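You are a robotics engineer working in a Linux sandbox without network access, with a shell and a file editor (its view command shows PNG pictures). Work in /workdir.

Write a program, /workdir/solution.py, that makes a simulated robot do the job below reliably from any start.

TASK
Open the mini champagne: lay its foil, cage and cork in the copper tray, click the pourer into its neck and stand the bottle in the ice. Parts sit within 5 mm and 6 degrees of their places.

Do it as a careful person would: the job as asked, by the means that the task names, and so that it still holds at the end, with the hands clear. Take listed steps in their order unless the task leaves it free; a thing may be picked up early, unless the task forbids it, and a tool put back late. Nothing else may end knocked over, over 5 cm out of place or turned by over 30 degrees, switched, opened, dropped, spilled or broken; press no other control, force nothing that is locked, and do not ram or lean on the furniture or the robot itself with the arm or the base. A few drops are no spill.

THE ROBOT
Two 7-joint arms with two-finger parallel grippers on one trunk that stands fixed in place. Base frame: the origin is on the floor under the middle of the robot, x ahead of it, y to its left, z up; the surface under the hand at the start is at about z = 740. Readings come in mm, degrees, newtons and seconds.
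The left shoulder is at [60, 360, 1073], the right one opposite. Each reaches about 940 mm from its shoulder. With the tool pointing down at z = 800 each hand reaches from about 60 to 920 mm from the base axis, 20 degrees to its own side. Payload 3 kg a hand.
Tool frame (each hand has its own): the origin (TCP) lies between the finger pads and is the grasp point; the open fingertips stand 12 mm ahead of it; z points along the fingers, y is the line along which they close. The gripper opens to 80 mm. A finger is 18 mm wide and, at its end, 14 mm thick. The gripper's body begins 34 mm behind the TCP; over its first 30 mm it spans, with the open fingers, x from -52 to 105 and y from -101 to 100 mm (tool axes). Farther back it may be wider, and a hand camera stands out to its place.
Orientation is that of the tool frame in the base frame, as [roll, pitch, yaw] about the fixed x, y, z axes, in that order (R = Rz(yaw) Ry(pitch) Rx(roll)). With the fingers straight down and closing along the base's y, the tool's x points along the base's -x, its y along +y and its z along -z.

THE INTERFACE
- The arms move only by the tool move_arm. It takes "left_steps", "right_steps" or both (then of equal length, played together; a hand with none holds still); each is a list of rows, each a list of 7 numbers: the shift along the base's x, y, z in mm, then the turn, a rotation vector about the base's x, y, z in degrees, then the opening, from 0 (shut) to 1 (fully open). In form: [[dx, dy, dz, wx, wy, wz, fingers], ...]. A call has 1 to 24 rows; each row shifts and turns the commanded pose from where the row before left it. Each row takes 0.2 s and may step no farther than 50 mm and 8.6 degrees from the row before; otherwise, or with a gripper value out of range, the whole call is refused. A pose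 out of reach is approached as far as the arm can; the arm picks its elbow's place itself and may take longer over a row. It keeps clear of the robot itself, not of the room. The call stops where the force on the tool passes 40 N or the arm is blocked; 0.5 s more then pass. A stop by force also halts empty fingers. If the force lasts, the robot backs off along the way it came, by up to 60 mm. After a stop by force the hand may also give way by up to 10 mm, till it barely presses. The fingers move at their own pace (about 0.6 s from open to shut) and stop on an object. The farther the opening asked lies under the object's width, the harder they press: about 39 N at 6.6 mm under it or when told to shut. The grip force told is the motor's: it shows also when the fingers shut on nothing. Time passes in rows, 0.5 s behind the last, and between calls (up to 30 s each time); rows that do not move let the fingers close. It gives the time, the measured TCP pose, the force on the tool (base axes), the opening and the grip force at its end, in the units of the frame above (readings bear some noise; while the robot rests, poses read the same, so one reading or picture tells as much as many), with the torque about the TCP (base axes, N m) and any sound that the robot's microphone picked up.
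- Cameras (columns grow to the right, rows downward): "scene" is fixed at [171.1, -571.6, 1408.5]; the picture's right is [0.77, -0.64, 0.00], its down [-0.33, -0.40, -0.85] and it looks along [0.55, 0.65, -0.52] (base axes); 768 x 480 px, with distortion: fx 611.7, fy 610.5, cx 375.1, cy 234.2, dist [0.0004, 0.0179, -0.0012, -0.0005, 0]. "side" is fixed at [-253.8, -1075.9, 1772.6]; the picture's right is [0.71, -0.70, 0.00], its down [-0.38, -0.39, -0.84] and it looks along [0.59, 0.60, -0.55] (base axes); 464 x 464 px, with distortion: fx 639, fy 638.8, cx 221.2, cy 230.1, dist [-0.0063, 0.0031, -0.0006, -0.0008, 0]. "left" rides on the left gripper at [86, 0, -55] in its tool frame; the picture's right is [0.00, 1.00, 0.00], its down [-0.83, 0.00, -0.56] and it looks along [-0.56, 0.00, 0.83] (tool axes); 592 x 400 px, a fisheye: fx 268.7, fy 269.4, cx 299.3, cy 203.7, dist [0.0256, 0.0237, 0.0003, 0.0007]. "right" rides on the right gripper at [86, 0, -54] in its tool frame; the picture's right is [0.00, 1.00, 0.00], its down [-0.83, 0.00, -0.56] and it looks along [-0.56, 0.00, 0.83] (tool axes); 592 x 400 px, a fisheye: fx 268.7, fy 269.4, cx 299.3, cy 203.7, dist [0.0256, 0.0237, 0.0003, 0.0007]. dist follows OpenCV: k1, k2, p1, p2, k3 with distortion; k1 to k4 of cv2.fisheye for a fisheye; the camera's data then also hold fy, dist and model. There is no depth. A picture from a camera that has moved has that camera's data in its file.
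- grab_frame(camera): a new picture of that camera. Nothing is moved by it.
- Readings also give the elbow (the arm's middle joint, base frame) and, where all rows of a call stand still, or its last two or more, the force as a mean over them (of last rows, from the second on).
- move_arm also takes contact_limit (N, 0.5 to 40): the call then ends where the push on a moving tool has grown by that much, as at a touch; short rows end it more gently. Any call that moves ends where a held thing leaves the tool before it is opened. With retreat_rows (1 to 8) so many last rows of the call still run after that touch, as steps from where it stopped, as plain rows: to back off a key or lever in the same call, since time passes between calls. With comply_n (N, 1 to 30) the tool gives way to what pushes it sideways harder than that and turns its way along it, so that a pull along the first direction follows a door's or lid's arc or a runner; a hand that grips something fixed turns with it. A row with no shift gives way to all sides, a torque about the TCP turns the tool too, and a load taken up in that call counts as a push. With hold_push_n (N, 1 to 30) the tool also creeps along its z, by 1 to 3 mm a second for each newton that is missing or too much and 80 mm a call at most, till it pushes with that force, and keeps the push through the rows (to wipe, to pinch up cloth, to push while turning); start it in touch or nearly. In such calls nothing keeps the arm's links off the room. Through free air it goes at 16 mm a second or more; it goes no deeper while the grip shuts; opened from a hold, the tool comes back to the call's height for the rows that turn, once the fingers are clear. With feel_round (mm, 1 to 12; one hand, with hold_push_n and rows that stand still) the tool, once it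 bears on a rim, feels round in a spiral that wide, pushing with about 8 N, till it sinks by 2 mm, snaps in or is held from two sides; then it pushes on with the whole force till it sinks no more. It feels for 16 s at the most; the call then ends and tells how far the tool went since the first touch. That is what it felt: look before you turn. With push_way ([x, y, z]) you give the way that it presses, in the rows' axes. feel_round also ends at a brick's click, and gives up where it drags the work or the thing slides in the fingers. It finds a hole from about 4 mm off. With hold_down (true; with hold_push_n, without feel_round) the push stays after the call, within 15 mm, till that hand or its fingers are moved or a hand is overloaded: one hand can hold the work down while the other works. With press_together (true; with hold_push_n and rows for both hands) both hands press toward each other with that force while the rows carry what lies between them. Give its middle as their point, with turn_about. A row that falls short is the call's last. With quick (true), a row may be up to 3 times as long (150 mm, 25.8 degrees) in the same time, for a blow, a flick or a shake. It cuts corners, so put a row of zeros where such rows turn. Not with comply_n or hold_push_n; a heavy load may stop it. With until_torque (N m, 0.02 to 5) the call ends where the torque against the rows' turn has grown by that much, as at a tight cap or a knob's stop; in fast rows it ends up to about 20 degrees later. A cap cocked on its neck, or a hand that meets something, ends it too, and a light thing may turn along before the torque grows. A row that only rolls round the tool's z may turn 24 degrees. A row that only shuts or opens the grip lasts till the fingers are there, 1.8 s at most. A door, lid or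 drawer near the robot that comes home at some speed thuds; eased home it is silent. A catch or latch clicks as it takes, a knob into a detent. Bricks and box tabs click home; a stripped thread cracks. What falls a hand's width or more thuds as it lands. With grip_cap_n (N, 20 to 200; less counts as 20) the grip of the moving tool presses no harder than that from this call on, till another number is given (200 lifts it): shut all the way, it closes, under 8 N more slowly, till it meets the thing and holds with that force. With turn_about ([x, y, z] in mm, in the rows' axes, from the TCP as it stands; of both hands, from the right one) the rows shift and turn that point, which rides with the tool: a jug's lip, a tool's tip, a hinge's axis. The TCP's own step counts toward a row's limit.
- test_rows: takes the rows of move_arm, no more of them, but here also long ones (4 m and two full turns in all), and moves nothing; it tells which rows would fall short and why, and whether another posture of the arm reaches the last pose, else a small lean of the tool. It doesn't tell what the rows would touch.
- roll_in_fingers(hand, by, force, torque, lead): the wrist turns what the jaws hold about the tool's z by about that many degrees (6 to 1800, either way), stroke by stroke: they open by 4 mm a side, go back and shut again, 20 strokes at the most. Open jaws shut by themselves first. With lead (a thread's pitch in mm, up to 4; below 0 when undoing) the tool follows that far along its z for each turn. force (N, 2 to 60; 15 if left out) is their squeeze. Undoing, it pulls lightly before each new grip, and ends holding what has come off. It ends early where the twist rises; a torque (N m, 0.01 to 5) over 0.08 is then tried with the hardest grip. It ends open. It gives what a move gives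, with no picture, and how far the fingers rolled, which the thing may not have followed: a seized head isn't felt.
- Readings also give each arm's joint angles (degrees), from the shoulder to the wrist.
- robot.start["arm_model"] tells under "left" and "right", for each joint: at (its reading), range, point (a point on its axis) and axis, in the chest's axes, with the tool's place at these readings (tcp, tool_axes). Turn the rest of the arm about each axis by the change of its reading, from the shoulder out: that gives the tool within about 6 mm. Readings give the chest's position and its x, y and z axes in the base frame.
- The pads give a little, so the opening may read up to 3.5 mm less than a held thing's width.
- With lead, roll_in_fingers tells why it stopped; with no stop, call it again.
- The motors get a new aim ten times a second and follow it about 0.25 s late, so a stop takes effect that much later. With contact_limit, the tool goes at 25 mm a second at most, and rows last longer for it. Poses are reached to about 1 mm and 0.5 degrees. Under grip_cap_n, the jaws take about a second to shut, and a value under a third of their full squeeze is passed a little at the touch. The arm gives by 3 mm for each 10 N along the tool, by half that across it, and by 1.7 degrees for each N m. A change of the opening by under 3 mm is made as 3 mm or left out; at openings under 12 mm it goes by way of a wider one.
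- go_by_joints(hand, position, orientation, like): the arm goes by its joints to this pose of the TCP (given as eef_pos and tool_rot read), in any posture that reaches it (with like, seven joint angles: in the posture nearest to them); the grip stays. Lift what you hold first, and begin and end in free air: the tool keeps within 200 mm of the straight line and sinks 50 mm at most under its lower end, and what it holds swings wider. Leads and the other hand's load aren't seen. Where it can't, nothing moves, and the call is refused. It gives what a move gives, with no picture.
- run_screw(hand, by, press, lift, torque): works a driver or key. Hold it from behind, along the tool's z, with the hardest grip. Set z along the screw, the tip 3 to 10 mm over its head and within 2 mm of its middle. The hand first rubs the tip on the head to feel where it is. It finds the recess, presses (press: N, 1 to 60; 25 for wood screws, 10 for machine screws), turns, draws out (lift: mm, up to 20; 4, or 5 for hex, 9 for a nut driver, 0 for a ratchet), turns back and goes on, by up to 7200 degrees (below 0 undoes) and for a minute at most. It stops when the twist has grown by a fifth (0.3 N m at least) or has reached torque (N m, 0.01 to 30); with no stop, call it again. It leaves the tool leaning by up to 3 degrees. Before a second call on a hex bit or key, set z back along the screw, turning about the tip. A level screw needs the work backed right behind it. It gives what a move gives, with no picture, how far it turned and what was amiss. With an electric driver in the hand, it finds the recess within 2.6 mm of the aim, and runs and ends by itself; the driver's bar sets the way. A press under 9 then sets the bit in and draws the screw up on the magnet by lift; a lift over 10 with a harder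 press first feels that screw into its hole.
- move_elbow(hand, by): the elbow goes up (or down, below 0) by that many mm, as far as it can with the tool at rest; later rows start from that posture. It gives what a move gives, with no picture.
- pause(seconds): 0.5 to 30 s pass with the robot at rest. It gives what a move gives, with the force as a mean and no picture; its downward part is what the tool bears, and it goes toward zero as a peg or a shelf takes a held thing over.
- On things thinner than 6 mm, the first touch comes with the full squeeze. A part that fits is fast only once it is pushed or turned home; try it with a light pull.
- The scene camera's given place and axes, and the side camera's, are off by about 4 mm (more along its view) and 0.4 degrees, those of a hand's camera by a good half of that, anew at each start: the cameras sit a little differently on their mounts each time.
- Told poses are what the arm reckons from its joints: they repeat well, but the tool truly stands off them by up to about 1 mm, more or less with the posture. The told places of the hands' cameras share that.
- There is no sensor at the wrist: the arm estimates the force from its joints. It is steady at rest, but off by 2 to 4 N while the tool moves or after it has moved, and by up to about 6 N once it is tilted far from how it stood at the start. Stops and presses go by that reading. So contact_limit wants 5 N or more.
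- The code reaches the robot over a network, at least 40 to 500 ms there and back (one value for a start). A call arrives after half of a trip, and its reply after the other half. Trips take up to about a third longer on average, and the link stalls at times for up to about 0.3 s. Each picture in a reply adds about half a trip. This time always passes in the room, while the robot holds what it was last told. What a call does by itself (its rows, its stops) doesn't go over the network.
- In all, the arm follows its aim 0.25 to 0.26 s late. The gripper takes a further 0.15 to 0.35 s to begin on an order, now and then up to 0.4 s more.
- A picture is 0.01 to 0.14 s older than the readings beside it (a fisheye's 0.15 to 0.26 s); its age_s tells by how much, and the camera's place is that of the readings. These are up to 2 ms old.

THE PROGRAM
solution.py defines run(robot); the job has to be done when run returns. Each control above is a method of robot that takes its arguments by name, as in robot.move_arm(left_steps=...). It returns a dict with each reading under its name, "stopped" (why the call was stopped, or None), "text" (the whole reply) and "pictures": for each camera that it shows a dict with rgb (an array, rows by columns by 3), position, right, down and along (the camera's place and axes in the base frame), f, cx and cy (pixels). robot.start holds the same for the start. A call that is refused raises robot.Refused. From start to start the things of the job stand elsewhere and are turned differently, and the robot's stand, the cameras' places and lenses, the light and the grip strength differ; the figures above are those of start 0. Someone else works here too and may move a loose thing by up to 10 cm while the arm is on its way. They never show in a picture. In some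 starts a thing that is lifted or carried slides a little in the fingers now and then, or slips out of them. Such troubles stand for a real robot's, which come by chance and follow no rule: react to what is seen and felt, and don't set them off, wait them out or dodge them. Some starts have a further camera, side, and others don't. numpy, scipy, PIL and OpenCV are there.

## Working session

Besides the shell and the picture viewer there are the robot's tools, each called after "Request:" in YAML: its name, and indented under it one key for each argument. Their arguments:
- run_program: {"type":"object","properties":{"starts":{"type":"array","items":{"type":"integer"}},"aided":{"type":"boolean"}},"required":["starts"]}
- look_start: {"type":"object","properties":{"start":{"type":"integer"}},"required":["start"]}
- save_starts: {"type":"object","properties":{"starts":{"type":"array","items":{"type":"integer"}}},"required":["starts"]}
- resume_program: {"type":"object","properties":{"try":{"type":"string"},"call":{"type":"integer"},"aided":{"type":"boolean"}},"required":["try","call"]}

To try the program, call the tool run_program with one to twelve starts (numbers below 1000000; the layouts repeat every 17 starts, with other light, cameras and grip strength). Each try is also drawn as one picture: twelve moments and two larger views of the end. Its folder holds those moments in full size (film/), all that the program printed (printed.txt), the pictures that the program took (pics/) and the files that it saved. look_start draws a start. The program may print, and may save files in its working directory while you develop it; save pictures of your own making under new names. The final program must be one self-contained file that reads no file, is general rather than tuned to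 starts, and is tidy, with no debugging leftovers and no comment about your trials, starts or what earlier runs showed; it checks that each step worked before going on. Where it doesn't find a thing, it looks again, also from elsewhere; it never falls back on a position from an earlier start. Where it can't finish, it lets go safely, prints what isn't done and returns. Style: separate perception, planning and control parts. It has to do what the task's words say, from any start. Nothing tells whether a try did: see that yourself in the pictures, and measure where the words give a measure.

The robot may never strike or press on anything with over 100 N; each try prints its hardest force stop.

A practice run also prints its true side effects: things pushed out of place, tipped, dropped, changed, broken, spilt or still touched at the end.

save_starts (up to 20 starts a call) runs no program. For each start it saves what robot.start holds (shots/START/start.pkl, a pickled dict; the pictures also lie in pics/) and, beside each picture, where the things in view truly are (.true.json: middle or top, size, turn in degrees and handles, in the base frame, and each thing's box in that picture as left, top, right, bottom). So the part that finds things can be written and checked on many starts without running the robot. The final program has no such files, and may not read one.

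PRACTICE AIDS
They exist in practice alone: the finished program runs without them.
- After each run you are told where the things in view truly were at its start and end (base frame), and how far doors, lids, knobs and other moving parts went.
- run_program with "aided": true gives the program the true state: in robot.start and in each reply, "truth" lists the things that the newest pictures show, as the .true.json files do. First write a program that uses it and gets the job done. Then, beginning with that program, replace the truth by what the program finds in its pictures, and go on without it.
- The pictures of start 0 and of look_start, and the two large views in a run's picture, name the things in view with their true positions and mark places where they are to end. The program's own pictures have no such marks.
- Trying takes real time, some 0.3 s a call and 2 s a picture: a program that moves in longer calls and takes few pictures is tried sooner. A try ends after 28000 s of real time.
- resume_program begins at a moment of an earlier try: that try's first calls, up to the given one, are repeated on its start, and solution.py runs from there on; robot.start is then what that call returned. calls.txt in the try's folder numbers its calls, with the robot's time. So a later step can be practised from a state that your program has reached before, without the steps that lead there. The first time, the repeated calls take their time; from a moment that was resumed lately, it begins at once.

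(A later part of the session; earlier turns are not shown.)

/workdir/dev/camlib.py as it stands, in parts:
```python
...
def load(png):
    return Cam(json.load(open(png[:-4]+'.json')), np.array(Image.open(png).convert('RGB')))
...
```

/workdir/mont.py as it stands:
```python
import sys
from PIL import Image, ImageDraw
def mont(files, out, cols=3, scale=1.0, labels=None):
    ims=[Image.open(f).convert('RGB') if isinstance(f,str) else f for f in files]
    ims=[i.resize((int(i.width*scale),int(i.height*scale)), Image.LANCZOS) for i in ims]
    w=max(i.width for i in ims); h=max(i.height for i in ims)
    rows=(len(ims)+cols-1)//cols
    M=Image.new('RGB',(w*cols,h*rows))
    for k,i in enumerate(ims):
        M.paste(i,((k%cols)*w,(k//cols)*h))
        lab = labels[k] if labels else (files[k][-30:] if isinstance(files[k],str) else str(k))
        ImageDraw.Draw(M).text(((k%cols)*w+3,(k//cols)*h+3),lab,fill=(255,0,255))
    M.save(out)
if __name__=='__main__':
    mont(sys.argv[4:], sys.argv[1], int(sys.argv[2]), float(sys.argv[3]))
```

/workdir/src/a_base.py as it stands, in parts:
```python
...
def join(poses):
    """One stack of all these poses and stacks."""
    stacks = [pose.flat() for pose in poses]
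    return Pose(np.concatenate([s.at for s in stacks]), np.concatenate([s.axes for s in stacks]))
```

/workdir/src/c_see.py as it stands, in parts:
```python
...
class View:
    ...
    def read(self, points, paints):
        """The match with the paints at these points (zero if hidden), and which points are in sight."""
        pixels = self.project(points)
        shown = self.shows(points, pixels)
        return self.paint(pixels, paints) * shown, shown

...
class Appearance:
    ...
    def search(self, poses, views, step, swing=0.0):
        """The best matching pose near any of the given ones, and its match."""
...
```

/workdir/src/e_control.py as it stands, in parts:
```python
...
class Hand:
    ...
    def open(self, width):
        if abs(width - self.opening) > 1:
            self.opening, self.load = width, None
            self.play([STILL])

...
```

```bash
cd /workdir; for s in 117 119 122; do grep -n "heard" runs/040_start$s/log.txt | sed 's/ q\[[^]]*\]//' | cut -c1-150; done; cat > /tmp/g.py <<'E'
import pickle,sys
for s in (117,119,122,112):
    S=pickle.load(open(f'runs/040_start{s}/snaps.pkl','rb'))['snaps']
    print(s)
    for i,x in enumerate(S[4:11]):
        print(' ',i+5,x['n'],x['load'] and x['load'][0],{k:(v['centre'],v.get('tilt'),v.get('size')) for k,v in x['truth'].items() if k in('foil','cage')})
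E
python /tmp/g.py
```

```text
42:  #33 75s r 14  [ 580.   132.8 1006.6] h180 t-22 l-1 F[ 0.   0.4 -0.3] w31.9   heard: pop, pop
99:  #74 176s r 12  [577.5 131.8 987.3] h38 t45 l1 F[-0.4  0.9 -2. ] w23.9   heard: pop
180:  #133 307s r 10 {'hold_push_n': 21} [578.8 134.2 950.6] h68 t1 l0 F[-3.5 -4.6 21.2] w25.5   heard: snap
49:  #38 82s r 14  [ 577.   138.3 1007. ] h-50 t-15 l-0 F[ 0.   1.  -1.9] w30.9   heard: pop, pop
119:  #90 212s r 12  [575.9 136.1 987.8] h37 t45 l-0 F[ 1.5  1.5 -0.5] w24.2   heard: pop
201:  #150 357s r 10 {'hold_push_n': 21} [577.2 138.9 952.4] h127 t8 l0 F[-4.1 -3.6 21.5] w25.5   heard: snap
49:  #38 82s r 14  [ 578.6  132.2 1006.2] h86 t30 l-0 F[ 2.1  1.6 -0.3] w32.8   heard: pop, pop
117
  5 11 None {'foil': ([686.0, 188.0, 932.0], 0, [36.0, 36.0, 42.0])}
  6 18 None {'foil': ([686.0, 188.0, 932.0], 0, [36.0, 36.0, 42.0])}
  7 29 None {'foil': ([579.0, 133.0, 932.0], 0, [36.0, 36.0, 42.0])}
  8 36 foil {'foil': ([747.0, -32.0, 866.0], 1, [36.0, 36.0, 42.0])}
  9 43 None {'foil': ([749.0, -30.0, 765.0], 0, [36.0, 36.0, 42.0])}
  10 47 None {'foil': ([749.0, -30.0, 765.0], 0, [36.0, 36.0, 42.0]), 'cage': ([578.0, 133.0, 934.0], 0, [33.0, 31.0, 35.0])}
  11 51 None {'foil': ([749.0, -30.0, 765.0], 0, [36.0, 36.0, 42.0]), 'cage': ([578.0, 133.0, 934.0], 0, [33.0, 31.0, 35.0])}
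119
  5 11 None {'foil': ([650.0, 150.0, 932.0], 0, [36.0, 36.0, 42.0])}
  6 17 None {'foil': ([650.0, 150.0, 932.0], 0, [36.0, 36.0, 42.0])}
  7 20 None {'foil': ([650.0, 150.0, 932.0], 0, [36.0, 36.0, 42.0])}
  8 31 None {'foil': ([577.0, 137.0, 932.0], 1, [36.0, 36.0, 42.0])}
  9 34 None {'foil': ([577.0, 137.0, 932.0], 1, [36.0, 36.0, 42.0])}
  10 41 foil {'foil': ([792.0, -181.0, 862.0], 1, [36.0, 36.0, 42.0])}
  11 50 None {'foil': ([791.0, -180.0, 765.0], 0, [36.0, 36.0, 42.0])}
122
  5 11 None {'foil': ([621.0, 134.0, 932.0], 0, [36.0, 36.0, 42.0])}
  6 20 None {'foil': ([621.0, 134.0, 932.0], 0, [36.0, 36.0, 42.0])}
  7 23 None {'foil': ([621.0, 134.0, 932.0], 0, [36.0, 36.0, 42.0])}
  8 34 None {'foil': ([578.0, 134.0, 932.0], 0, [36.0, 36.0, 42.0])}
  9 41 foil {'foil': ([714.0, -95.0, 868.0], 26, [36.0, 36.0, 42.0]), 'cage': ([719.0, -85.0, 844.0], 26, [33.0, 31.0, 35.0])}
  10 49 foil {'foil': ([715.0, -95.0, 869.0], 27, [36.0, 36.0, 42.0]), 'cage': ([720.0, -85.0, 845.0], 26, [33.0, 31.0, 35.0])}
  11 55 foil {'foil': ([715.0, -95.0, 869.0], 27, [36.0, 36.0, 42.0]), 'cage': ([720.0, -84.0, 845.0], 26, [33.0, 31.0, 35.0])}
112
  5 11 None {'foil': ([714.0, 91.0, 932.0], 0, [36.0, 36.0, 42.0])}
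  6 18 None {'foil': ([714.0, 91.0, 932.0], 0, [36.0, 36.0, 42.0])}
  7 21 None {'foil': ([714.0, 91.0, 932.0], 0, [36.0, 36.0, 42.0])}
  8 32 None {'foil': ([573.0, 111.0, 933.0], 6, [36.0, 36.0, 42.0])}
  9 35 None {'foil': ([573.0, 110.0, 933.0], 6, [36.0, 36.0, 42.0])}
  10 41 foil {'foil': ([775.0, -164.0, 859.0], 4, [36.0, 36.0, 42.0])}
  11 49 None {'foil': ([780.0, -163.0, 765.0], 0, [36.0, 36.0, 42.0])}
```

```bash
cd /workdir; cat > /tmp/g.py <<'E'
import pickle,glob,re,numpy as np
for d in sorted(glob.glob('runs/03[1-9]*')+glob.glob('runs/04*')):
    try: S=pickle.load(open(d+'/snaps.pkl','rb'))['snaps']
    except Exception as e: continue
    L=open(d+'/log.txt').read().splitlines()
    i=[k for k,l in enumerate(L) if "'grip_cap_n': 20}" in l]
    if not i: continue
    l=L[i[0]]; n=int(re.search(r'#(\d+)',l).group(1)); h=float(re.search(r' h(-?\d+)',l).group(1)); t=re.search(r' t(-?\d+)',l).group(1)
    at=np.array(re.search(r'\} \[([^\]]*)\]',l).group(1).split(),float)
    nx=[x for x in L[i[0]+1:] if x.startswith('  #')][0]
    s=[s for s in S if s['n']<n and 'bottle' in s['truth']][-1]
    b=s['truth']['bottle']; f=s['truth'].get('foil')
    off=np.array(f['centre'])[:2]-at[:2]; hh=np.radians(h)
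    print(d[5:].ljust(13),'rel',str(round((h+90-b['yaw'])%180)).rjust(4),'foilrel',str(round((h+90-f['yaw'])%180)).rjust(4),'t',t.rjust(4),'z',at[2],'off',np.round([off@[np.cos(hh),np.sin(hh)],off@[-np.sin(hh),np.cos(hh)]],1),'btilt',b.get('tilt'),re.search(r' w([\d.]+)',l).group(1),re.search(r' w([\d.]+)',nx).group(1),nx.split('heard:')[-1] if 'heard' in nx else '')
E
python /tmp/g.py; ls runs/040_start117/pics | head -30 | tr '\n' ' '
```

```text
031_start1    rel   73 foilrel   73 t  -15 z 942.8 off [0.1 0.2] btilt 0 34.3 34.3  pop
031_start13   rel   61 foilrel   61 t  -22 z 942.8 off [0.4 0.8] btilt 0 34.0 34.0  pop
031_start4    rel   80 foilrel   80 t  -15 z 943.3 off [ 0.5 -0.3] btilt 0 33.9 33.9  pop
031_start7    rel  100 foilrel  100 t  -22 z 943.3 off [1.3 1.2] btilt 1 34.0 33.8  pop
038_start1    rel   70 foilrel   70 t  -15 z 942.9 off [-0.5  1. ] btilt 1 34.3 34.3  pop
038_start13   rel   62 foilrel   62 t  -22 z 943.6 off [0.3 0.7] btilt 0 34.0 34.0  pop
038_start16   rel    2 foilrel    2 t  -22 z 942.6 off [1.8 1.7] btilt 1 34.3 34.6  pop
038_start4    rel   79 foilrel   79 t  -15 z 942.3 off [ 0.7 -0. ] btilt 1 33.9 33.9  pop
038_start5    rel   67 foilrel   67 t  -22 z 942.8 off [ 0.8 -1.1] btilt 1 34.6 34.6  pop
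038_start7    rel  101 foilrel  101 t  -22 z 943.6 off [2.2 0.5] btilt 0 33.8 34.0  pop
040_start110  rel   24 foilrel   24 t  -15 z 942.5 off [-0.4 -1. ] btilt 1 34.3 34.7  pop
040_start112  rel   95 foilrel   95 t  -15 z 943.2 off [ 0.2 -0.9] btilt 6 35.1 32.8  pop
040_start113  rel   90 foilrel   90 t  -15 z 942.5 off [-0.3 -0.2] btilt 0 34.6 34.8  pop
040_start114  rel   29 foilrel   29 t  -15 z 942.9 off [-0.7  0. ] btilt 2 34.3 34.3  pop
040_start116  rel   28 foilrel   28 t  -15 z 942.7 off [1.3 1.1] btilt 1 34.3 34.5  pop
040_start117  rel   42 foilrel   42 t  -22 z 942.7 off [ 0.7 -0.2] btilt 0 34.2 31.9  pop, pop
040_start119  rel   65 foilrel   65 t  -15 z 943.1 off [ 1.  -0.5] btilt 1 34.1 30.9  pop, pop
040_start120  rel   75 foilrel   75 t  -16 z 942.2 off [ 0.1 -0.2] btilt 0 34.2 34.2  pop
040_start121  rel   26 foilrel   26 t  -15 z 943.5 off [0.5 0.8] btilt 0 34.1 33.2  pop
040_start122  rel  162 foilrel  162 t   30 z 941.2 off [1.8 0.6] btilt 0 34.0 32.8  pop, pop
040_start128  rel   23 foilrel   23 t    8 z 942.5 off [-1.4  0.2] btilt 0 34.3 33.3  pop
000_left.json 000_left.png 000_right.json 000_right.png 000_scene.json 000_scene.png 000_side.json 000_side.png 002_left.json 002_left.png 004_right.json 004_right.png 007_left.json 007_left.png 009_right.json 009_right.png 013_right.json 013_right.png 023_left.json 023_left.png 037_right.json 037_right.png 046_right.json 046_right.png 055_right.json 055_right.png 060_right.json 060_right.png 065_right.json 065_right.png 
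```

```bash
cd /workdir; cat dev/lib.py | head -40; cat > /tmp/g.py <<'E'
import pickle,numpy as np,cv2
ims=[]
for s in (117,119,112,121,120,113):
    S=pickle.load(open(f'runs/040_start{s}/snaps.pkl','rb'))['snaps']
    i=[k for k,x in enumerate(S) if x['load'] and x['load'][0]=='foil'][0]
    a=np.array(S[i]['picture']['rgb'])[130:290,220:380]; b=np.array(S[i+1]['picture']['rgb'])[60:220,220:380]
    im=cv2.resize(np.vstack([a,b]),None,fx=2,fy=2,interpolation=cv2.INTER_CUBIC); cv2.putText(im,str(s),(5,20),0,.7,(255,0,0),2); ims.append(im)
cv2.imwrite('/tmp/v.png',np.hstack(ims)[...,::-1])
E
python /tmp/g.py
```

```text
# loads src/*.py as one namespace and adds drawing helpers
import sys,pickle,json,glob,time,os; sys.path.insert(0,'/workdir')
for _f in sorted(glob.glob('/workdir/src/*.py')): exec(compile(open(_f).read(),_f,'exec'))
from PIL import Image
from mont import mont
np.set_printoptions(precision=2,suppress=True,linewidth=200)
def start(s): return pickle.load(open(f'/workdir/shots/{s}/start.pkl','rb'))
def tool_of(st,h): return Pose(st[h+'_eef_pos'],Rotation.from_euler('xyz',st[h+'_tool_rot'],degrees=True).as_matrix())
def truth_of(s):
    T={}
    for c in ('right','left','scene','side'):
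        try:
            for t in json.load(open(f'/workdir/shots/{s}/pics/000_{c}.true.json'))['things']: T[t['name']]=t
        except FileNotFoundError: pass
    return T
def pic_of(png):
    d=json.load(open(png[:-4]+'.json')); d['rgb']=np.array(Image.open(png).convert('RGB')); return d
def draw(v,sets,s=3,crop=True,pad=20,base=None):
    im=cv2.resize((np.clip(v.image if base is None else base,0,1)*255).astype(np.uint8),None,fx=s,fy=s,interpolation=cv2.INTER_CUBIC); U=[]
    for P,col in zip(sets,[(0,255,0),(255,0,255),(0,255,255),(255,0,0),(255,255,0),(0,0,255)]*5):
        px=v.project(P); px=px[v.shows(P,px)]; uv=(px+.5)*s-.5; U.append(uv)
        for u in uv: cv2.circle(im,(int(round(u[0])),int(round(u[1]))),1,col,-1)
    U=np.concatenate(U)
    if crop and len(U): lo=np.maximum(U.min(0)-pad,0).astype(int); hi=(U.max(0)+pad).astype(int); im=im[lo[1]:hi[1],lo[0]:hi[0]]
    return Image.fromarray(im)
def outl(app,pose,v): return pose.place(app.outline(pose,v.eye)[0])
SHAPES={t.name:t for t in (TRAY,LEAFLET,STAND,BOTTLE,FOIL,CAGE,CORK,POURER)}
class Snap:
    """one picture of a run with the program's state before it"""
    def __init__(s,d,st):
        s.d=d; s.st=st; s.side=d['side']; r=d['reading']; s.tool=tool_of(r,s.side); s.width=r[s.side+'_width']; s.truth=d['truth']; s.n=d['n']
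        o='left' if s.side=='right' else 'right'
        s.other=Arm(st,o).solids(np.array(r[o+'_joint angles']),r[o+'_width'])
        s.view=View(d['picture'],Pose(*d['mount']),hand_solids(s.tool,s.width)).behind(s.other)
        s.held=d['load'] and Pose(*d['load'][1]); s.load=d['load'] and SHAPES[d['load'][0]]
    def scene(s):
        sc=Scene(); sc.poses={SHAPES[k]:Pose(*v) for k,v in s.d['poses'].items()}; sc.bases={SHAPES[k]:SHAPES[v] for k,v in s.d['bases'].items()}; sc.bare=s.d['bare'].astype(float); return sc
def rundir(n): return glob.glob(f'/workdir/runs/{n:03d}_*' if isinstance(n,int) else '/workdir/runs/%03d_start%d'%n)[0]
_RUNS={}
def rundata(n):
```

View /tmp/v.png

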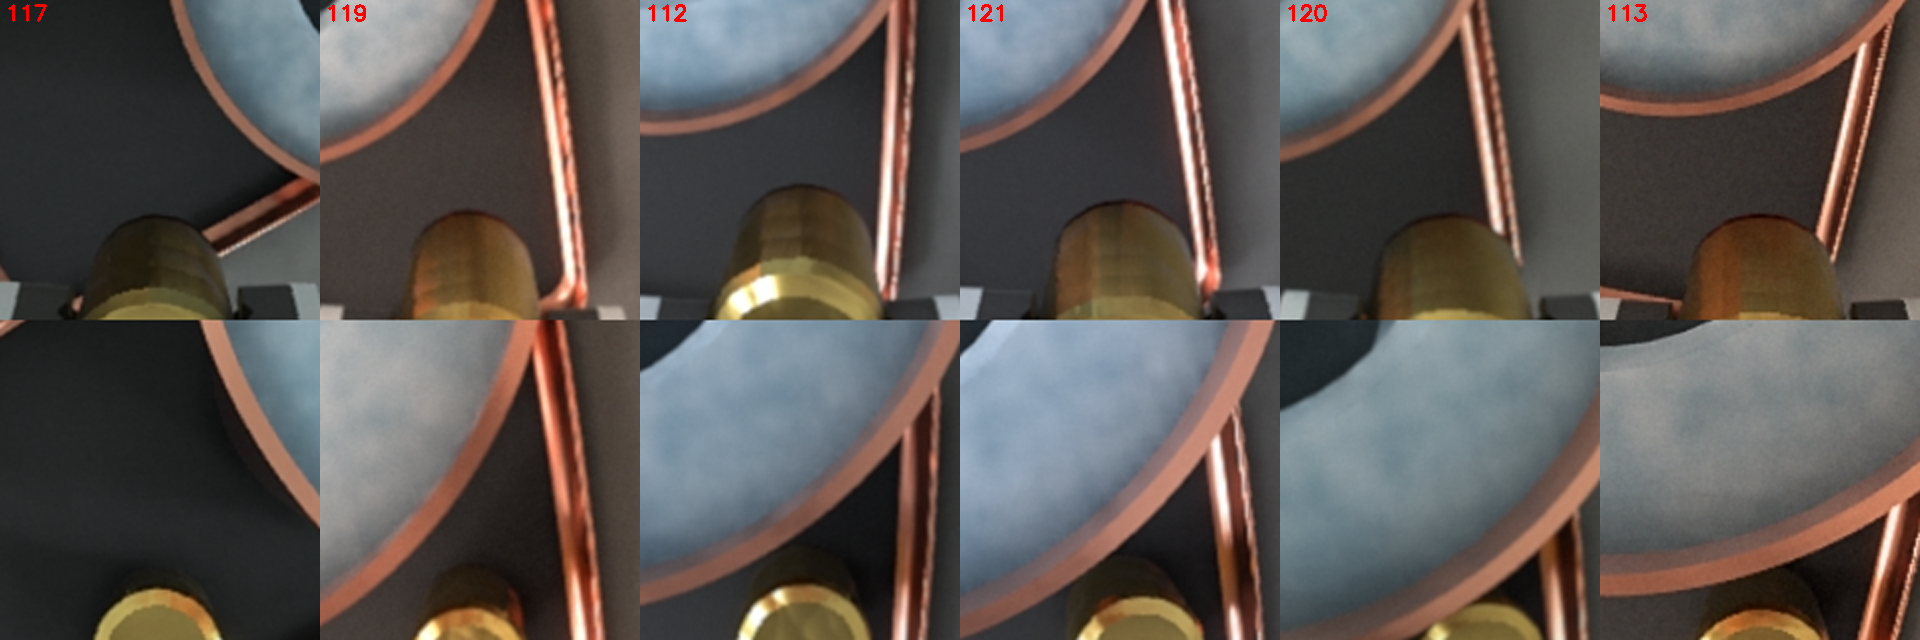

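```bash
cd /workdir; cat build.sh; ls dev | tr '\n' ' '; cat > dev/y20.py <<'E'
def run(robot):
    np.set_printoptions(precision=1, suppress=True, linewidth=200)
    def show(r, tag):
        t = {x['name']: x for x in r.get('truth') or []}
        s = ' '.join(f"{n[-4:]} {t[n]['centre']} t{t[n].get('tilt')}" for n in ('gold foil', 'wire cage', 'mini champagne bottle') if n in t)
        print(tag, f"{r['time']:.1f}", np.array(r['right_eef_pos']), 'F', np.array(r['right_force']), 'M', np.array(r['right_moment']) * 10, r['right_width'], r['right_grip_force'], s, r['stopped'] or '', *[l for l in r['text'].splitlines() if l.startswith('heard')])
    show(robot.start, 'start')
    for i in range(24):
        show(robot.move_arm(right_steps=[[0, 0, 2 if i < 6 else 3, 0, 0, 0, 0]]), i)
E
./build.sh x dev/y20.py
```

```text
#!/bin/bash
# build.sh [dev]: concatenates src/*.py (and the dev tail) into solution.py
cd /workdir; cat src/*.py > solution.py; [ "$1" = dev ] && cat dev/tail.py >> solution.py; [ -n "$2" ] && cat "$2" >> solution.py
python -c "import ast;ast.parse(open('solution.py').read())" && wc -l solution.py
cal.pkl camlib.py cmp.py col.py dbg.py ed.py f1.py f2.py fing.py fit0.py hand.py k1.py k2.py kin.py lay.py leaf.py leaf2.py lib.py mount.py p1.py p2.py p3.py p4.py p5.py p6.py prof.py q1.py q10.py q11.py q12.py q13.py q14.py q15.py q1all.sh q2.py q3.py q4.py q5.py q6.py q7.py q8.py q9.py reach.py room.py score.py sect.npy sect.pkl tail.py v.py v1.py v2.py v3.py v4.py w1.py w10.py w11.py w12.py w13.py w14.py w15.py w2.py w3.py w4.py w5.py w6.py w7.py w8.py w9.py x1.py x2.py x3.py x4.py x5.py x6.py x7.py x8.py x9.py xlib.py y1.py y2.py y3.py y4.py y5.py y6.py 2084 solution.py
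```

Request:
resume_program:
  try: "040_start117"
  call: 32
  aided: true

```text
start 117: the program ran to its end; ended at 96 s after 24 calls; force stops 0; side effects: mini foil broken; mini is still touched; mini foil is still touched; picture: runs/041_start117/film.png
truly, at the start (base frame, mm): chiller tray middle [795.0, -60.0, 788.0], turned 107.0 degrees; mini champagne bottle middle [686.0, 188.0, 835.0], turned -129.0 degrees; gold foil middle [686.0, 188.0, 932.0], turned -129.0 degrees; copper pourer middle [585.0, -40.0, 777.0], turned -90.0 degrees
truly, at the end (base frame, mm): chiller tray middle [795.0, -60.0, 788.0], turned 107.0 degrees; mini champagne bottle middle [579.0, 133.0, 835.0], turned -133.0 degrees; gold foil middle [579.0, 133.0, 997.0], turned -132.0 degrees; wire cage middle [578.0, 134.0, 933.0], turned -133.0 degrees; copper pourer middle [585.0, -40.0, 777.0], turned -90.0 degrees
le [579.0, 133.0, 835.0] t0 
6 77.5 [580.2 133.2 956.7] F [-1.2 -0.3 -1.9] M [-1.2 -0.1 -1.2] 33.8 17.3 foil [579.0, 133.0, 945.0] t0 ttle [579.0, 133.0, 835.0] t0 
7 78.5 [580.  133.5 959.7] F [-0.3 -1.  -2.5] M [-0.2  0.4 -1. ] 33.8 17.6 foil [579.0, 133.0, 948.0] t0 ttle [579.0, 133.0, 836.0] t0 
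8 79.5 [579.8 133.8 963.7] F [-0.3 -0.9 -1.2] M [ 0.2  0.1 -0.9] 33.8 17.5 foil [579.0, 134.0, 952.0] t0 ttle [579.0, 133.0, 835.0] t0 
9 80.5 [579.7 133.5 966.4] F [-0.5 -0.8  0. ] M [ 1.1 -0.4 -0.6] 33.8 16.5 foil [579.0, 133.0, 955.0] t0 ttle [579.0, 133.0, 835.0] t0 
10 82.0 [579.7 133.5 970.1] F [-0.3 -1.  -0.1] M [ 1.4 -1.  -0.8] 33.4 19.7 foil [579.0, 133.0, 959.0] t0 ttle [579.0, 133.0, 835.0] t0 
11 83.0 [579.8 133.4 972.1] F [-0.7 -0.8 -0.9] M [ 0.8 -1.  -1.6] 33.4 20.0 foil [579.0, 133.0, 961.0] t0 ttle [579.0, 133.0, 835.0] t0 
12 84.0 [579.8 133.6 975.5] F [-0.1 -0.5 -0.5] M [ 0.2 -0.8 -1.4] 33.1 17.8 foil [579.0, 134.0, 964.0] t1 ttle [579.0, 133.0, 835.0] t0 
13 85.5 [580.1 133.2 978.9] F [-0.4  0.1 -0.6] M [-0.9 -0.2 -1.9] 32.3 17.8 foil [579.0, 133.0, 968.0] t1 ttle [579.0, 133.0, 835.0] t0 
14 86.5 [580.1 133.1 980.9] F [-0.3  0.5 -0.9] M [-1.2 -0.6 -1.9] 31.9 17.8 foil [579.0, 133.0, 970.0] t1 ttle [579.0, 133.0, 835.0] t0 
15 87.6 [580.  133.4 984.9] F [-0.3  0.4 -0.5] M [-0.4  0.2 -1.6] 31.9 16.9 foil [579.0, 134.0, 973.0] t1 ttle [579.0, 133.0, 835.0] t0 
16 88.5 [580.2 133.3 987.8] F [-0.1  0.5 -0.9] M [ 0.  -0.4 -1.3] 31.9 17.2 foil [579.0, 134.0, 976.0] t1 ttle [579.0, 133.0, 835.0] t0 
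17 89.5 [580.2 133.4 990.6] F [ 0.2  0.9 -0.8] M [-0.8 -0.4 -1.8] 31.9 16.8 foil [579.0, 134.0, 979.0] t1 ttle [579.0, 133.0, 835.0] t0 
18 90.6 [580.2 133.3 993.7] F [ 0.3  1.1 -0.7] M [-0.8 -0.3 -2.4] 31.9 16.2 foil [579.0, 133.0, 982.0] t1 ttle [579.0, 133.0, 835.0] t0 
19 91.6 [579.7 132.7 996.5] F [ 0.4  0.1 -1.3] M [-0.7 -0.2 -0.8] 31.9 17.1 foil [579.0, 133.0, 985.0] t1 ttle [579.0, 133.0, 835.0] t0 
20 92.6 [579.7 132.7 999.3] F [-0.2 -0.6 -1.7] M [ 0.7 -0.1 -0.9] 31.9 16.7 foil [579.0, 133.0, 988.0] t1 ttle [579.0, 133.0, 835.0] t0 
21 93.6 [ 579.8  132.6 1002.4] F [-0.9 -0.7 -1.8] M [ 0.5 -0.9 -1.2] 31.9 16.3 foil [579.0, 133.0, 991.0] t1 ttle [579.0, 133.0, 835.0] t0 
22 94.6 [ 579.8  132.7 1005.2] F [-0.6 -0.6 -1.2] M [ 0.7 -0.8 -1. ] 31.9 16.8 foil [579.0, 133.0, 994.0] t1 ttle [579.0, 133.0, 835.0] t0 
23 95.6 [ 580.   132.8 1008.3] F [-0.5 -1.  -1.5] M [ 1.  -0.7 -0.2] 31.9 16.5 foil [579.0, 133.0, 997.0] t1 ttle [579.0, 133.0, 835.0] t0
```

```bash
cd /workdir; head -9 runs/041_start117/printed.txt | cut -c1-220
```

```text
start 70.5 [579.7 132.9 942.5] F [0.1 0.9 0.3] M [-1.6  1.2  0.5] 34.2 19.5 foil [579.0, 133.0, 932.0] t0 ttle [579.0, 133.0, 835.0] t0 
0 71.5 [579.7 132.6 942.7] F [-0.1  0.9 -4.1] M [-1.4  1.1  0.3] 34.2 20.0 foil [579.0, 133.0, 932.0] t0 ttle [579.0, 133.0, 835.0] t0 
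1 72.5 [579.7 133.  943.7] F [ 0.1  0.9 -7.5] M [-2.   0.6 -0.2] 34.2 19.1 foil [579.0, 133.0, 933.0] t0 ttle [579.0, 133.0, 836.0] t0 
2 73.5 [580.2 133.3 946.5] F [-1.5 -0.9 -4.5] M [-1.6  0.  -0.6] 34.6 19.9 foil [579.0, 133.0, 935.0] t1 ttle [579.0, 133.0, 837.0] t0  heard: pop
3 74.5 [580.  133.5 950. ] F [ 0.4  0.  -3.2] M [-0.1  1.5 -1. ] 33.8 17.7 foil [579.0, 133.0, 939.0] t0 ttle [579.0, 133.0, 835.0] t0 
4 75.5 [580.4 133.3 951.8] F [ 0.2 -0.1 -2.7] M [ 0.1  1.3 -2. ] 33.8 17.3 foil [579.0, 133.0, 940.0] t0 ttle [579.0, 133.0, 835.0] t0 
5 76.5 [580.3 133.3 953.5] F [-0.9 -0.3 -2.2] M [-0.7  0.5 -1.9] 33.8 17.2 foil [579.0, 133.0, 942.0] t0 ttle [579.0, 133.0, 835.0] t0 
6 77.5 [580.2 133.2 956.7] F [-1.2 -0.3 -1.9] M [-1.2 -0.1 -1.2] 33.8 17.3 foil [579.0, 133.0, 945.0] t0 ttle [579.0, 133.0, 835.0] t0 
7 78.5 [580.  133.5 959.7] F [-0.3 -1.  -2.5] M [-0.2  0.4 -1. ] 33.8 17.6 foil [579.0, 133.0, 948.0] t0 ttle [579.0, 133.0, 836.0] t0 
```

```bash
cd /workdir; cat > dev/y20.py <<'E'
def run(robot):
    np.set_printoptions(precision=1, suppress=True, linewidth=200)
    def show(r, tag):
        t = {x['name']: x for x in r.get('truth') or []}
        s = ' '.join(f"{n[-4:]} {t[n]['centre'][2]} t{t[n].get('tilt')}" for n in ('gold foil', 'wire cage') if n in t)
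        print(tag, f"{r['time']:.1f}", r['right_eef_pos'][2], 'F', np.array(r['right_force']), r['right_width'], r['right_grip_force'], s, r['stopped'] or '', *[l for l in r['text'].splitlines() if l.startswith('heard')])
    def go(w, dz=0, n=1, **k):
        show(robot.move_arm(right_steps=[[0, 0, dz, 0, 0, 0, w / 80]] * n, **k), w)
    for w in (47, 54, 40, 50, 38, 44, 39, 60, 37.5, 45, 36.5, 45, 36, 45, 35.5, 45, 35, 45, 34.5, 45, 34, 45):
        go(w)
    go(34)
    go(34, 0, 3)
    for i in range(12): go(34, 2.5, 2)
E
./build.sh x dev/y20.py
```

```text
2088 solution.py
```

Request:
resume_program:
  try: "040_start117"
  call: 31
  aided: true

```text
start 117: the program ran to its end; ended at 122 s after 36 calls; force stops 0; side effects: mini is still touched; picture: runs/042_start117/film.png
truly, at the start (base frame, mm): chiller tray middle [795.0, -60.0, 788.0], turned 107.0 degrees; mini champagne bottle middle [686.0, 188.0, 835.0], turned -129.0 degrees; gold foil middle [686.0, 188.0, 932.0], turned -129.0 degrees; copper pourer middle [585.0, -40.0, 777.0], turned -90.0 degrees
truly, at the end (base frame, mm): chiller tray middle [795.0, -60.0, 788.0], turned 107.0 degrees; mini champagne bottle middle [579.0, 133.0, 835.0], turned -133.0 degrees; gold foil middle [578.0, 133.0, 932.0], turned -133.0 degrees; copper pourer middle [585.0, -40.0, 777.0], turned -90.0 degrees
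47 69.7 942.5 F [0.2 0.7 0. ] 47.1 0.0 foil 932.0 t0 
54 71.1 942.4 F [0.1 0.6 0. ] 54.0 0.2 foil 932.0 t0 
40 72.5 942.3 F [0.2 0.6 0. ] 39.9 0.1 foil 932.0 t0 
50 73.9 942.3 F [0.2 0.5 0. ] 50.2 0.1 foil 932.0 t0 
38 75.3 942.2 F [0.2 0.6 0. ] 38.0 0.0 foil 932.0 t0 
44 76.7 942.2 F [0.1 0.7 0. ] 44.1 0.1 foil 932.0 t0 
39 77.9 942.2 F [0.1 0.4 0. ] 39.1 0.1 foil 932.0 t0 
60 79.3 942.1 F [ 0.1  0.7 -0.1] 60.0 0.0 foil 932.0 t0 
37.5 80.5 943.0 F [ 0.2  0.2 -0.2] 38.0 0.0 foil 932.0 t0 
45 81.9 942.9 F [ 0.3  0.2 -0.3] 44.8 0.2 foil 932.0 t0 
36.5 83.3 942.9 F [ 0.5  0.6 -0.4] 36.1 0.9 foil 932.0 t0 
45 84.5 942.8 F [ 0.2  0.2 -0.3] 45.2 0.0 foil 932.0 t0 
36 90.3 942.8 F [ 0.2  0.2 -0.2] 36.5 0.4 foil 932.0 t0 
45 91.5 942.8 F [ 0.4  0.3 -0.9] 45.2 0.0 foil 932.0 t0 
35.5 92.9 942.7 F [ 0.3 -0.2 -0.8] 35.7 1.6 foil 932.0 t0 
45 94.3 942.7 F [ 0.4  0.5 -1. ] 44.8 0.1 foil 932.0 t0 
35 95.7 942.8 F [ 0.1 -0.2 -0.5] 35.7 3.6 foil 932.0 t0 
45 97.1 942.7 F [ 0.1  0.2 -1. ] 44.5 0.1 foil 932.0 t0 
34.5 98.5 942.8 F [ 0.  -0.2 -0.7] 35.3 3.4 foil 932.0 t0 
45 99.7 942.7 F [-0.1  0.1 -1.1] 45.6 0.1 foil 932.0 t0 
34 102.7 942.9 F [0.3 1.1 0.3] 34.2 40.0 foil 932.0 t0 
45 104.1 942.7 F [-0.1 -0.3  0.8] 45.2 0.1 foil 932.0 t0 
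34 105.5 942.7 F [-0.1 -0.3  1.1] 35.0 3.3 foil 932.0 t0 
34 106.9 942.8 F [ 0.1 -0.4  1.1] 35.0 3.5 foil 932.0 t0 
34 108.1 945.9 F [-0.6 -0.2 -3. ] 35.0 3.1 foil 933.0 t0 
34 109.3 951.9 F [-1.1 -0.5 -2.8] 35.0 2.9 foil 932.0 t0 
34 110.5 956.5 F [-1.2 -0.3 -3. ] 35.0 2.8 foil 932.0 t0 
34 111.8 961.7 F [-0.1  0.5 -2.4] 35.0 2.8 foil 932.0 t0 
34 113.0 968.0 F [-0.4  0.   0. ] 33.8 0.0 foil 932.0 t0 stopped in row 2 (right hand): the held thing left the tool; the commanded pose is now the measured one
34 114.2 972.8 F [-0.8 -0.3  0.1] 33.8 0.1 foil 932.0 t0 
34 115.4 977.3 F [-0.7  0.2 -0.3] 33.8 0.1 foil 932.0 t0 
34 116.6 983.3 F [-1.   0.2 -0.4] 33.8 0.0 foil 932.0 t0 
34 117.8 987.9 F [-0.9  0.2 -1. ] 33.8 0.0 foil 932.0 t0 
34 119.0 993.2 F [-0.4  0.  -0.7] 33.8 0.1 foil 932.0 t0 
34 120.3 997.7 F [-0.6  0.  -0.6] 33.8 0.1 foil 932.0 t0 
34 121.5 1002.5 F [-1.   0.5 -0.9] 33.8 0.1 foil 932.0 t0
```

```bash
cd /workdir; head -26 $(ls -d runs/* | tail -1)/printed.txt | cut -c1-120
```

```text
47 69.7 942.5 F [0.2 0.7 0. ] 47.1 0.0 foil 932.0 t0 
54 71.1 942.4 F [0.1 0.6 0. ] 54.0 0.2 foil 932.0 t0 
40 72.5 942.3 F [0.2 0.6 0. ] 39.9 0.1 foil 932.0 t0 
50 73.9 942.3 F [0.2 0.5 0. ] 50.2 0.1 foil 932.0 t0 
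38 75.3 942.2 F [0.2 0.6 0. ] 38.0 0.0 foil 932.0 t0 
44 76.7 942.2 F [0.1 0.7 0. ] 44.1 0.1 foil 932.0 t0 
39 77.9 942.2 F [0.1 0.4 0. ] 39.1 0.1 foil 932.0 t0 
60 79.3 942.1 F [ 0.1  0.7 -0.1] 60.0 0.0 foil 932.0 t0 
37.5 80.5 943.0 F [ 0.2  0.2 -0.2] 38.0 0.0 foil 932.0 t0 
45 81.9 942.9 F [ 0.3  0.2 -0.3] 44.8 0.2 foil 932.0 t0 
36.5 83.3 942.9 F [ 0.5  0.6 -0.4] 36.1 0.9 foil 932.0 t0 
45 84.5 942.8 F [ 0.2  0.2 -0.3] 45.2 0.0 foil 932.0 t0 
36 90.3 942.8 F [ 0.2  0.2 -0.2] 36.5 0.4 foil 932.0 t0 
45 91.5 942.8 F [ 0.4  0.3 -0.9] 45.2 0.0 foil 932.0 t0 
35.5 92.9 942.7 F [ 0.3 -0.2 -0.8] 35.7 1.6 foil 932.0 t0 
45 94.3 942.7 F [ 0.4  0.5 -1. ] 44.8 0.1 foil 932.0 t0 
35 95.7 942.8 F [ 0.1 -0.2 -0.5] 35.7 3.6 foil 932.0 t0 
45 97.1 942.7 F [ 0.1  0.2 -1. ] 44.5 0.1 foil 932.0 t0 
34.5 98.5 942.8 F [ 0.  -0.2 -0.7] 35.3 3.4 foil 932.0 t0 
45 99.7 942.7 F [-0.1  0.1 -1.1] 45.6 0.1 foil 932.0 t0 
34 102.7 942.9 F [0.3 1.1 0.3] 34.2 40.0 foil 932.0 t0 
45 104.1 942.7 F [-0.1 -0.3  0.8] 45.2 0.1 foil 932.0 t0 
34 105.5 942.7 F [-0.1 -0.3  1.1] 35.0 3.3 foil 932.0 t0 
34 106.9 942.8 F [ 0.1 -0.4  1.1] 35.0 3.5 foil 932.0 t0 
34 108.1 945.9 F [-0.6 -0.2 -3. ] 35.0 3.1 foil 933.0 t0 
34 109.3 951.9 F [-1.1 -0.5 -2.8] 35.0 2.9 foil 932.0 t0 
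```

```bash
cd /workdir; cat > dev/y20.py <<'E'
def run(robot):
    np.set_printoptions(precision=1, suppress=True, linewidth=200)
    def show(r, tag):
        t = {x['name']: x for x in r.get('truth') or []}
        s = ' '.join(f"{n[-4:]} {t[n]['centre'][2]} t{t[n].get('tilt')}" for n in ('gold foil', 'wire cage') if n in t)
        print(tag, f"{r['time']:.1f}", r['right_eef_pos'][2], 'F', np.array(r['right_force']), r['right_width'], r['right_grip_force'], s, r['stopped'] or '', *[l for l in r['text'].splitlines() if l.startswith('heard')])
    def go(w, dz=0, n=1, **k):
        show(robot.move_arm(right_steps=[[0, 0, dz, 0, 0, 0, w / 80]] * n, **k), w)
    go(33.2, grip_cap_n=20)
    go(33.2, 0, 3)
    for i in range(12): go(33.2, 2.5, 2)
    go(33.2, 0, 10)
E
./build.sh x dev/y20.py
```

```text
2087 solution.py
```

Request:
resume_program:
  try: "040_start117"
  call: 31
  aided: true

```text
start 117: the program ran to its end; ended at 89 s after 15 calls; force stops 0; side effects: mini is still touched; mini foil is still touched; picture: runs/043_start117/film.png
truly, at the start (base frame, mm): chiller tray middle [795.0, -60.0, 788.0], turned 107.0 degrees; mini champagne bottle middle [686.0, 188.0, 835.0], turned -129.0 degrees; gold foil middle [686.0, 188.0, 932.0], turned -129.0 degrees; copper pourer middle [585.0, -40.0, 777.0], turned -90.0 degrees
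truly, at the end (base frame, mm): chiller tray middle [795.0, -60.0, 788.0], turned 107.0 degrees; mini champagne bottle middle [579.0, 133.0, 835.0], turned -133.0 degrees; gold foil middle [578.0, 134.0, 991.0], turned -131.0 degrees; wire cage middle [579.0, 133.0, 933.0], turned -133.0 degrees; copper pourer middle [585.0, -40.0, 777.0], turned -90.0 degrees
33.2 70.5 942.6 F [0.2 0.4 0.4] 35.0 8.2 foil 932.0 t0 
33.2 71.9 942.6 F [0.1 0.3 0.3] 35.0 7.7 foil 932.0 t0 
33.2 73.1 944.5 F [-0.4 -0.3 -7.5] 35.0 7.6 foil 933.0 t0 
33.2 74.5 953.0 F [ 0.5  0.3 -0.6] 35.0 7.5 foil 942.0 t1  heard: pop
33.2 75.7 957.4 F [-0.1  0.  -0.4] 35.0 7.2 foil 946.0 t1 
33.2 76.8 962.4 F [-0.4  0.5 -0.5] 35.0 7.3 foil 951.0 t1 
33.2 78.0 967.6 F [-0.1 -0.1 -0.5] 35.0 7.3 foil 956.0 t1 
33.2 79.2 973.0 F [-0.6 -0.2 -0.5] 35.0 7.1 foil 962.0 t1 
33.2 80.4 977.8 F [-0.7 -1.   0. ] 35.0 7.3 foil 966.0 t1 
33.2 81.7 982.4 F [-0.5 -1.2 -0.2] 35.0 7.4 foil 971.0 t1 
33.2 82.9 987.7 F [-1.1 -0.7 -1.2] 35.0 6.9 foil 976.0 t1 
33.2 84.1 992.6 F [-1.5 -0.1 -1.3] 35.0 7.3 foil 981.0 t1 
33.2 85.3 997.7 F [-1.8  0.1 -0.7] 35.0 7.5 foil 986.0 t1 
33.2 86.5 1002.3 F [-1.7  0.2 -0.7] 35.0 7.7 foil 991.0 t1 
33.2 89.3 1002.2 F [-1.6  0.1 -0.8] 35.0 7.7 foil 991.0 t1
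```

```bash
cd /workdir; cat > dev/y20.py <<'E'
def run(robot):
    def go(w, dz=0, n=1, **k):
        return robot.move_arm(right_steps=[[0, 0, dz, 0, 0, 0, w / 80]] * n, **k)
    for w in (34.5, 34, 33.5, 33, 32.5, 32, 31):
        out = []
        for i in range(6):
            t = go(54 if i % 2 else 45, grip_cap_n=20)['time']
            r = go(w); r2 = go(w, 0, 4)
            out.append(f"{r['right_width']}/{r['right_grip_force']}/{r['time'] - t:.1f}s>{r2['right_grip_force']}")
        print(w, *out)
    go(54)
E
./build.sh x dev/y20.py
```

```text
2086 solution.py
```

Request:
resume_program:
  try: "040_start117"
  call: 31
  aided: true

```text
start 117: the program ran to its end; ended at 273 s after 127 calls; force stops 0; side effects: mini is still touched; picture: runs/044_start117/film.png
truly, at the start (base frame, mm): chiller tray middle [795.0, -60.0, 788.0], turned 107.0 degrees; mini champagne bottle middle [686.0, 188.0, 835.0], turned -129.0 degrees; gold foil middle [686.0, 188.0, 932.0], turned -129.0 degrees; copper pourer middle [585.0, -40.0, 777.0], turned -90.0 degrees
truly, at the end (base frame, mm): chiller tray middle [795.0, -60.0, 788.0], turned 107.0 degrees; mini champagne bottle middle [579.0, 133.0, 835.0], turned -134.0 degrees; gold foil middle [579.0, 133.0, 932.0], turned -134.0 degrees; copper pourer middle [585.0, -40.0, 777.0], turned -90.0 degrees
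34.5 44.5/0.1/2.4s>3.2 35.0/3.2/2.0s>2.8 34.2/37.7/1.4s>37.1 35.0/3.3/1.8s>3.4 34.2/38.3/1.4s>38.3 35.0/3.0/2.0s>3.6
34 34.2/38.9/2.4s>38.9 35.0/3.6/1.8s>2.7 34.6/15.7/1.4s>39.3 35.0/3.3/2.0s>3.6 34.2/38.9/2.0s>37.9 35.0/3.2/1.7s>3.6
33.5 34.6/8.2/1.4s>8.0 34.6/5.0/2.7s>5.4 34.2/15.6/1.4s>4.5 34.6/4.4/2.0s>4.4 34.6/8.5/1.6s>7.7 34.6/4.8/2.6s>5.1
33 34.6/7.9/1.5s>8.3 34.6/8.7/2.2s>8.6 34.6/7.7/1.6s>8.1 34.6/8.8/2.2s>8.5 34.6/7.6/1.8s>7.9 34.6/7.1/1.8s>6.6
32.5 34.6/11.5/1.4s>11.7 34.6/8.3/2.2s>8.8 34.6/11.0/1.6s>11.1 34.6/8.4/1.8s>8.3 34.6/11.7/1.4s>11.0 34.6/8.8/2.2s>9.1
32 34.6/10.8/1.4s>10.8 34.6/10.1/1.8s>9.7 34.6/10.8/1.6s>10.2 34.2/12.0/2.2s>12.2 34.6/10.6/1.6s>10.8 34.6/11.9/2.0s>12.1
31 34.2/15.2/1.8s>14.9 34.2/16.1/2.2s>16.7 34.2/14.8/1.8s>15.0 34.2/15.4/2.2s>15.4 34.2/14.7/1.6s>15.9 34.2/16.0/2.2s>16.5
```

Request:
resume_program:
  try: "040_start119"
  call: 36
  aided: true

```text
start 119: the program ran to its end; ended at 307 s after 127 calls; force stops 0; side effects: mini is still touched; picture: runs/045_start119/film.png
truly, at the start (base frame, mm): chiller tray middle [744.0, -154.0, 788.0], turned -72.0 degrees; mini champagne bottle middle [650.0, 150.0, 835.0], turned 150.0 degrees; gold foil middle [650.0, 150.0, 932.0], turned 150.0 degrees; copper pourer middle [585.0, -40.0, 777.0], turned -90.0 degrees
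truly, at the end (base frame, mm): chiller tray middle [744.0, -154.0, 788.0], turned -72.0 degrees; mini champagne bottle middle [576.0, 137.0, 835.0], turned 157.0 degrees; gold foil middle [577.0, 138.0, 932.0], turned 157.0 degrees; copper pourer middle [585.0, -40.0, 777.0], turned -90.0 degrees
34.5 35.4/3.8/1.6s>3.6 35.1/3.8/2.1s>3.6 35.4/4.2/1.5s>3.7 35.4/3.4/1.9s>3.7 35.4/4.2/1.7s>3.9 35.1/4.4/2.2s>4.4
34 34.8/10.7/1.5s>41.1 34.6/2.6/2.1s>2.9 36.7/0.1/1.6s>4.3 34.6/4.1/2.1s>3.7 34.3/4.3/2.5s>4.0 34.1/8.7/2.4s>9.1
33.5 34.3/5.9/1.6s>5.2 34.3/4.7/6.1s>4.6 34.3/4.6/1.8s>4.8 34.3/4.5/2.2s>4.6 34.3/4.5/1.7s>4.4 34.3/4.4/2.2s>4.2
33 34.1/9.2/2.0s>9.3 34.1/8.7/2.4s>8.4 34.1/10.5/1.8s>10.8 34.1/9.5/2.5s>9.3 34.1/10.8/1.9s>11.1 34.1/11.2/2.2s>10.7
32.5 34.1/8.8/1.8s>8.5 34.1/13.5/2.4s>13.0 34.1/8.5/2.0s>9.2 34.1/12.8/2.3s>13.4 34.1/8.8/2.0s>9.0 34.1/13.5/2.3s>12.9
32 34.1/12.5/2.0s>12.4 34.1/12.9/2.6s>13.6 34.1/13.0/1.7s>12.6 34.1/13.7/2.6s>13.3 34.1/12.4/2.1s>12.8 34.1/13.2/2.1s>13.3
31 34.1/16.9/2.1s>16.9 33.8/17.0/2.6s>17.6 34.1/17.2/2.0s>16.8 34.1/17.3/2.6s>17.4 34.1/17.5/2.0s>16.8 34.1/17.5/2.2s>17.1
```

```bash
cd /workdir; cat > dev/y20.py <<'E'
def run(robot):
    def go(w, dz=0, n=1, **k):
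        return robot.move_arm(right_steps=[[0, 0, dz, 0, 0, 0, w / 80]] * n, **k)
    def s(r): return f"{r['right_width']}/{r['right_grip_force']}"
    for w in (33, 32.4, 32):
        out = []
        for i in range(4):
            r0 = go(0, grip_cap_n=20)
            r = go(w); r2 = go(w, 0, 4)
            out.append(f"{s(r0)}>{s(r)}>{s(r2)}")
        print(w, *out)
    go(0)
    for i in range(8):
        r = go(0, 1.5, 2); print(s(r), r['right_eef_pos'][2], r['right_force'], 'pop' in r['text'])
        if 'pop' in r['text']: break
    print(s(go(32.4)))
    for i in range(6):
        r = go(32.4, 3, 3); print(s(r), r['right_eef_pos'][2], r['right_force'], 'pop' in r['text'], [(t['centre'], t.get('tilt')) for t in r['truth'] if 'foil' in t['name']])
E
./build.sh x dev/y20.py
```

```text
2093 solution.py
```

Request:
resume_program:
  try: "040_start117"
  call: 31
  aided: true

```text
start 117: the program ran to its end; ended at 139 s after 47 calls; force stops 0; side effects: mini is still touched; mini foil is still touched; picture: runs/046_start117/film.png
truly, at the start (base frame, mm): chiller tray middle [795.0, -60.0, 788.0], turned 107.0 degrees; mini champagne bottle middle [686.0, 188.0, 835.0], turned -129.0 degrees; gold foil middle [686.0, 188.0, 932.0], turned -129.0 degrees; copper pourer middle [585.0, -40.0, 777.0], turned -90.0 degrees
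truly, at the end (base frame, mm): chiller tray middle [795.0, -60.0, 788.0], turned 107.0 degrees; mini champagne bottle middle [579.0, 133.0, 835.0], turned -133.0 degrees; gold foil middle [578.0, 133.0, 994.0], turned -132.0 degrees; wire cage middle [579.0, 133.0, 933.0], turned -133.0 degrees; copper pourer middle [585.0, -40.0, 777.0], turned -90.0 degrees
33 34.2/19.5>34.6/9.3>34.6/9.1 34.2/19.6>34.6/8.9>34.6/8.9 34.2/19.3>34.6/9.1>34.6/8.9 34.2/18.6>34.6/8.3>34.6/8.5
32.4 34.2/19.5>34.6/11.8>34.6/12.3 34.2/19.4>34.6/12.4>34.6/12.5 34.2/19.5>34.6/12.7>34.6/12.3 34.2/19.4>34.6/12.7>34.6/12.5
32 34.2/20.2>34.6/12.5>34.6/11.8 34.2/19.5>34.6/12.4>34.6/12.1 34.2/19.5>34.6/12.5>34.6/12.4 34.2/19.9>34.6/12.0>34.6/12.4
34.2/19.7 943.5 [-2.5, 0.4, -4.4] False
34.2/19.4 945.5 [-1.5, 0.5, -10.8] False
34.2/20.0 949.8 [-1.9, -2.0, -7.9] True
33.8/9.0
33.8/8.6 960.4 [-0.5, -0.5, -0.4] False [([579.0, 133.0, 949.0], 0)]
33.8/8.4 969.4 [-1.2, -0.2, -0.7] False [([579.0, 134.0, 958.0], 0)]
33.8/9.1 978.4 [-0.4, 0.7, -1.1] False [([579.0, 133.0, 967.0], 0)]
33.8/8.7 987.9 [-0.4, 0.3, -1.2] False [([579.0, 133.0, 977.0], 0)]
33.8/8.9 996.7 [-1.1, -0.1, -0.8] False [([579.0, 133.0, 985.0], 0)]
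33.8/9.1 1005.6 [-0.2, -0.4, -1.1] False [([578.0, 133.0, 994.0], 0)]
```

Request:
resume_program:
  try: "040_start119"
  call: 36
  aided: true

```text
start 119: the program ran to its end; ended at 153 s after 46 calls; force stops 0; side effects: mini is still touched; mini foil is still touched; picture: runs/047_start119/film.png
truly, at the start (base frame, mm): chiller tray middle [744.0, -154.0, 788.0], turned -72.0 degrees; mini champagne bottle middle [650.0, 150.0, 835.0], turned 150.0 degrees; gold foil middle [650.0, 150.0, 932.0], turned 150.0 degrees; copper pourer middle [585.0, -40.0, 777.0], turned -90.0 degrees
truly, at the end (base frame, mm): chiller tray middle [744.0, -154.0, 788.0], turned -72.0 degrees; mini champagne bottle middle [576.0, 137.0, 835.0], turned 156.0 degrees; gold foil middle [578.0, 137.0, 992.0], turned 156.0 degrees; wire cage middle [577.0, 137.0, 934.0], turned 152.0 degrees; small cork middle [577.0, 137.0, 931.0], turned 156.0 degrees; copper pourer middle [585.0, -40.0, 777.0], turned -90.0 degrees
33 34.1/19.6>34.3/9.7>34.3/9.2 34.1/20.3>34.3/9.5>34.3/9.7 34.1/20.6>34.3/9.2>34.3/9.2 34.1/20.8>34.3/9.3>34.3/9.2
32.4 34.1/20.7>34.1/13.2>34.1/12.8 34.1/20.9>34.1/13.2>34.1/13.0 34.1/21.2>34.1/13.1>34.1/13.1 34.1/21.1>34.1/13.1>34.1/13.0
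32 34.1/21.0>34.1/13.9>34.1/13.3 34.1/21.2>34.1/13.5>34.1/13.6 34.1/20.6>34.1/13.1>34.1/12.9 34.1/21.1>34.1/12.9>34.1/12.6
34.1/20.9 944.0 [1.1, 0.6, -5.4] False
33.8/20.7 949.6 [0.6, 1.5, -1.2] True
34.1/8.8
34.1/9.1 957.6 [0.3, 0.5, -1.0] False [([578.0, 137.0, 947.0], 1)]
34.1/9.2 966.7 [1.3, -0.3, -0.2] False [([578.0, 137.0, 955.0], 1)]
34.1/9.0 975.9 [1.0, 0.3, -1.6] False [([577.0, 137.0, 965.0], 1)]
34.1/9.9 985.3 [1.2, 0.3, -1.0] False [([578.0, 137.0, 974.0], 1)]
34.1/9.5 993.5 [0.5, 0.5, -0.3] False [([578.0, 137.0, 982.0], 1)]
34.1/9.5 1003.0 [1.2, -0.1, 0.5] False [([578.0, 137.0, 992.0], 1)]
```

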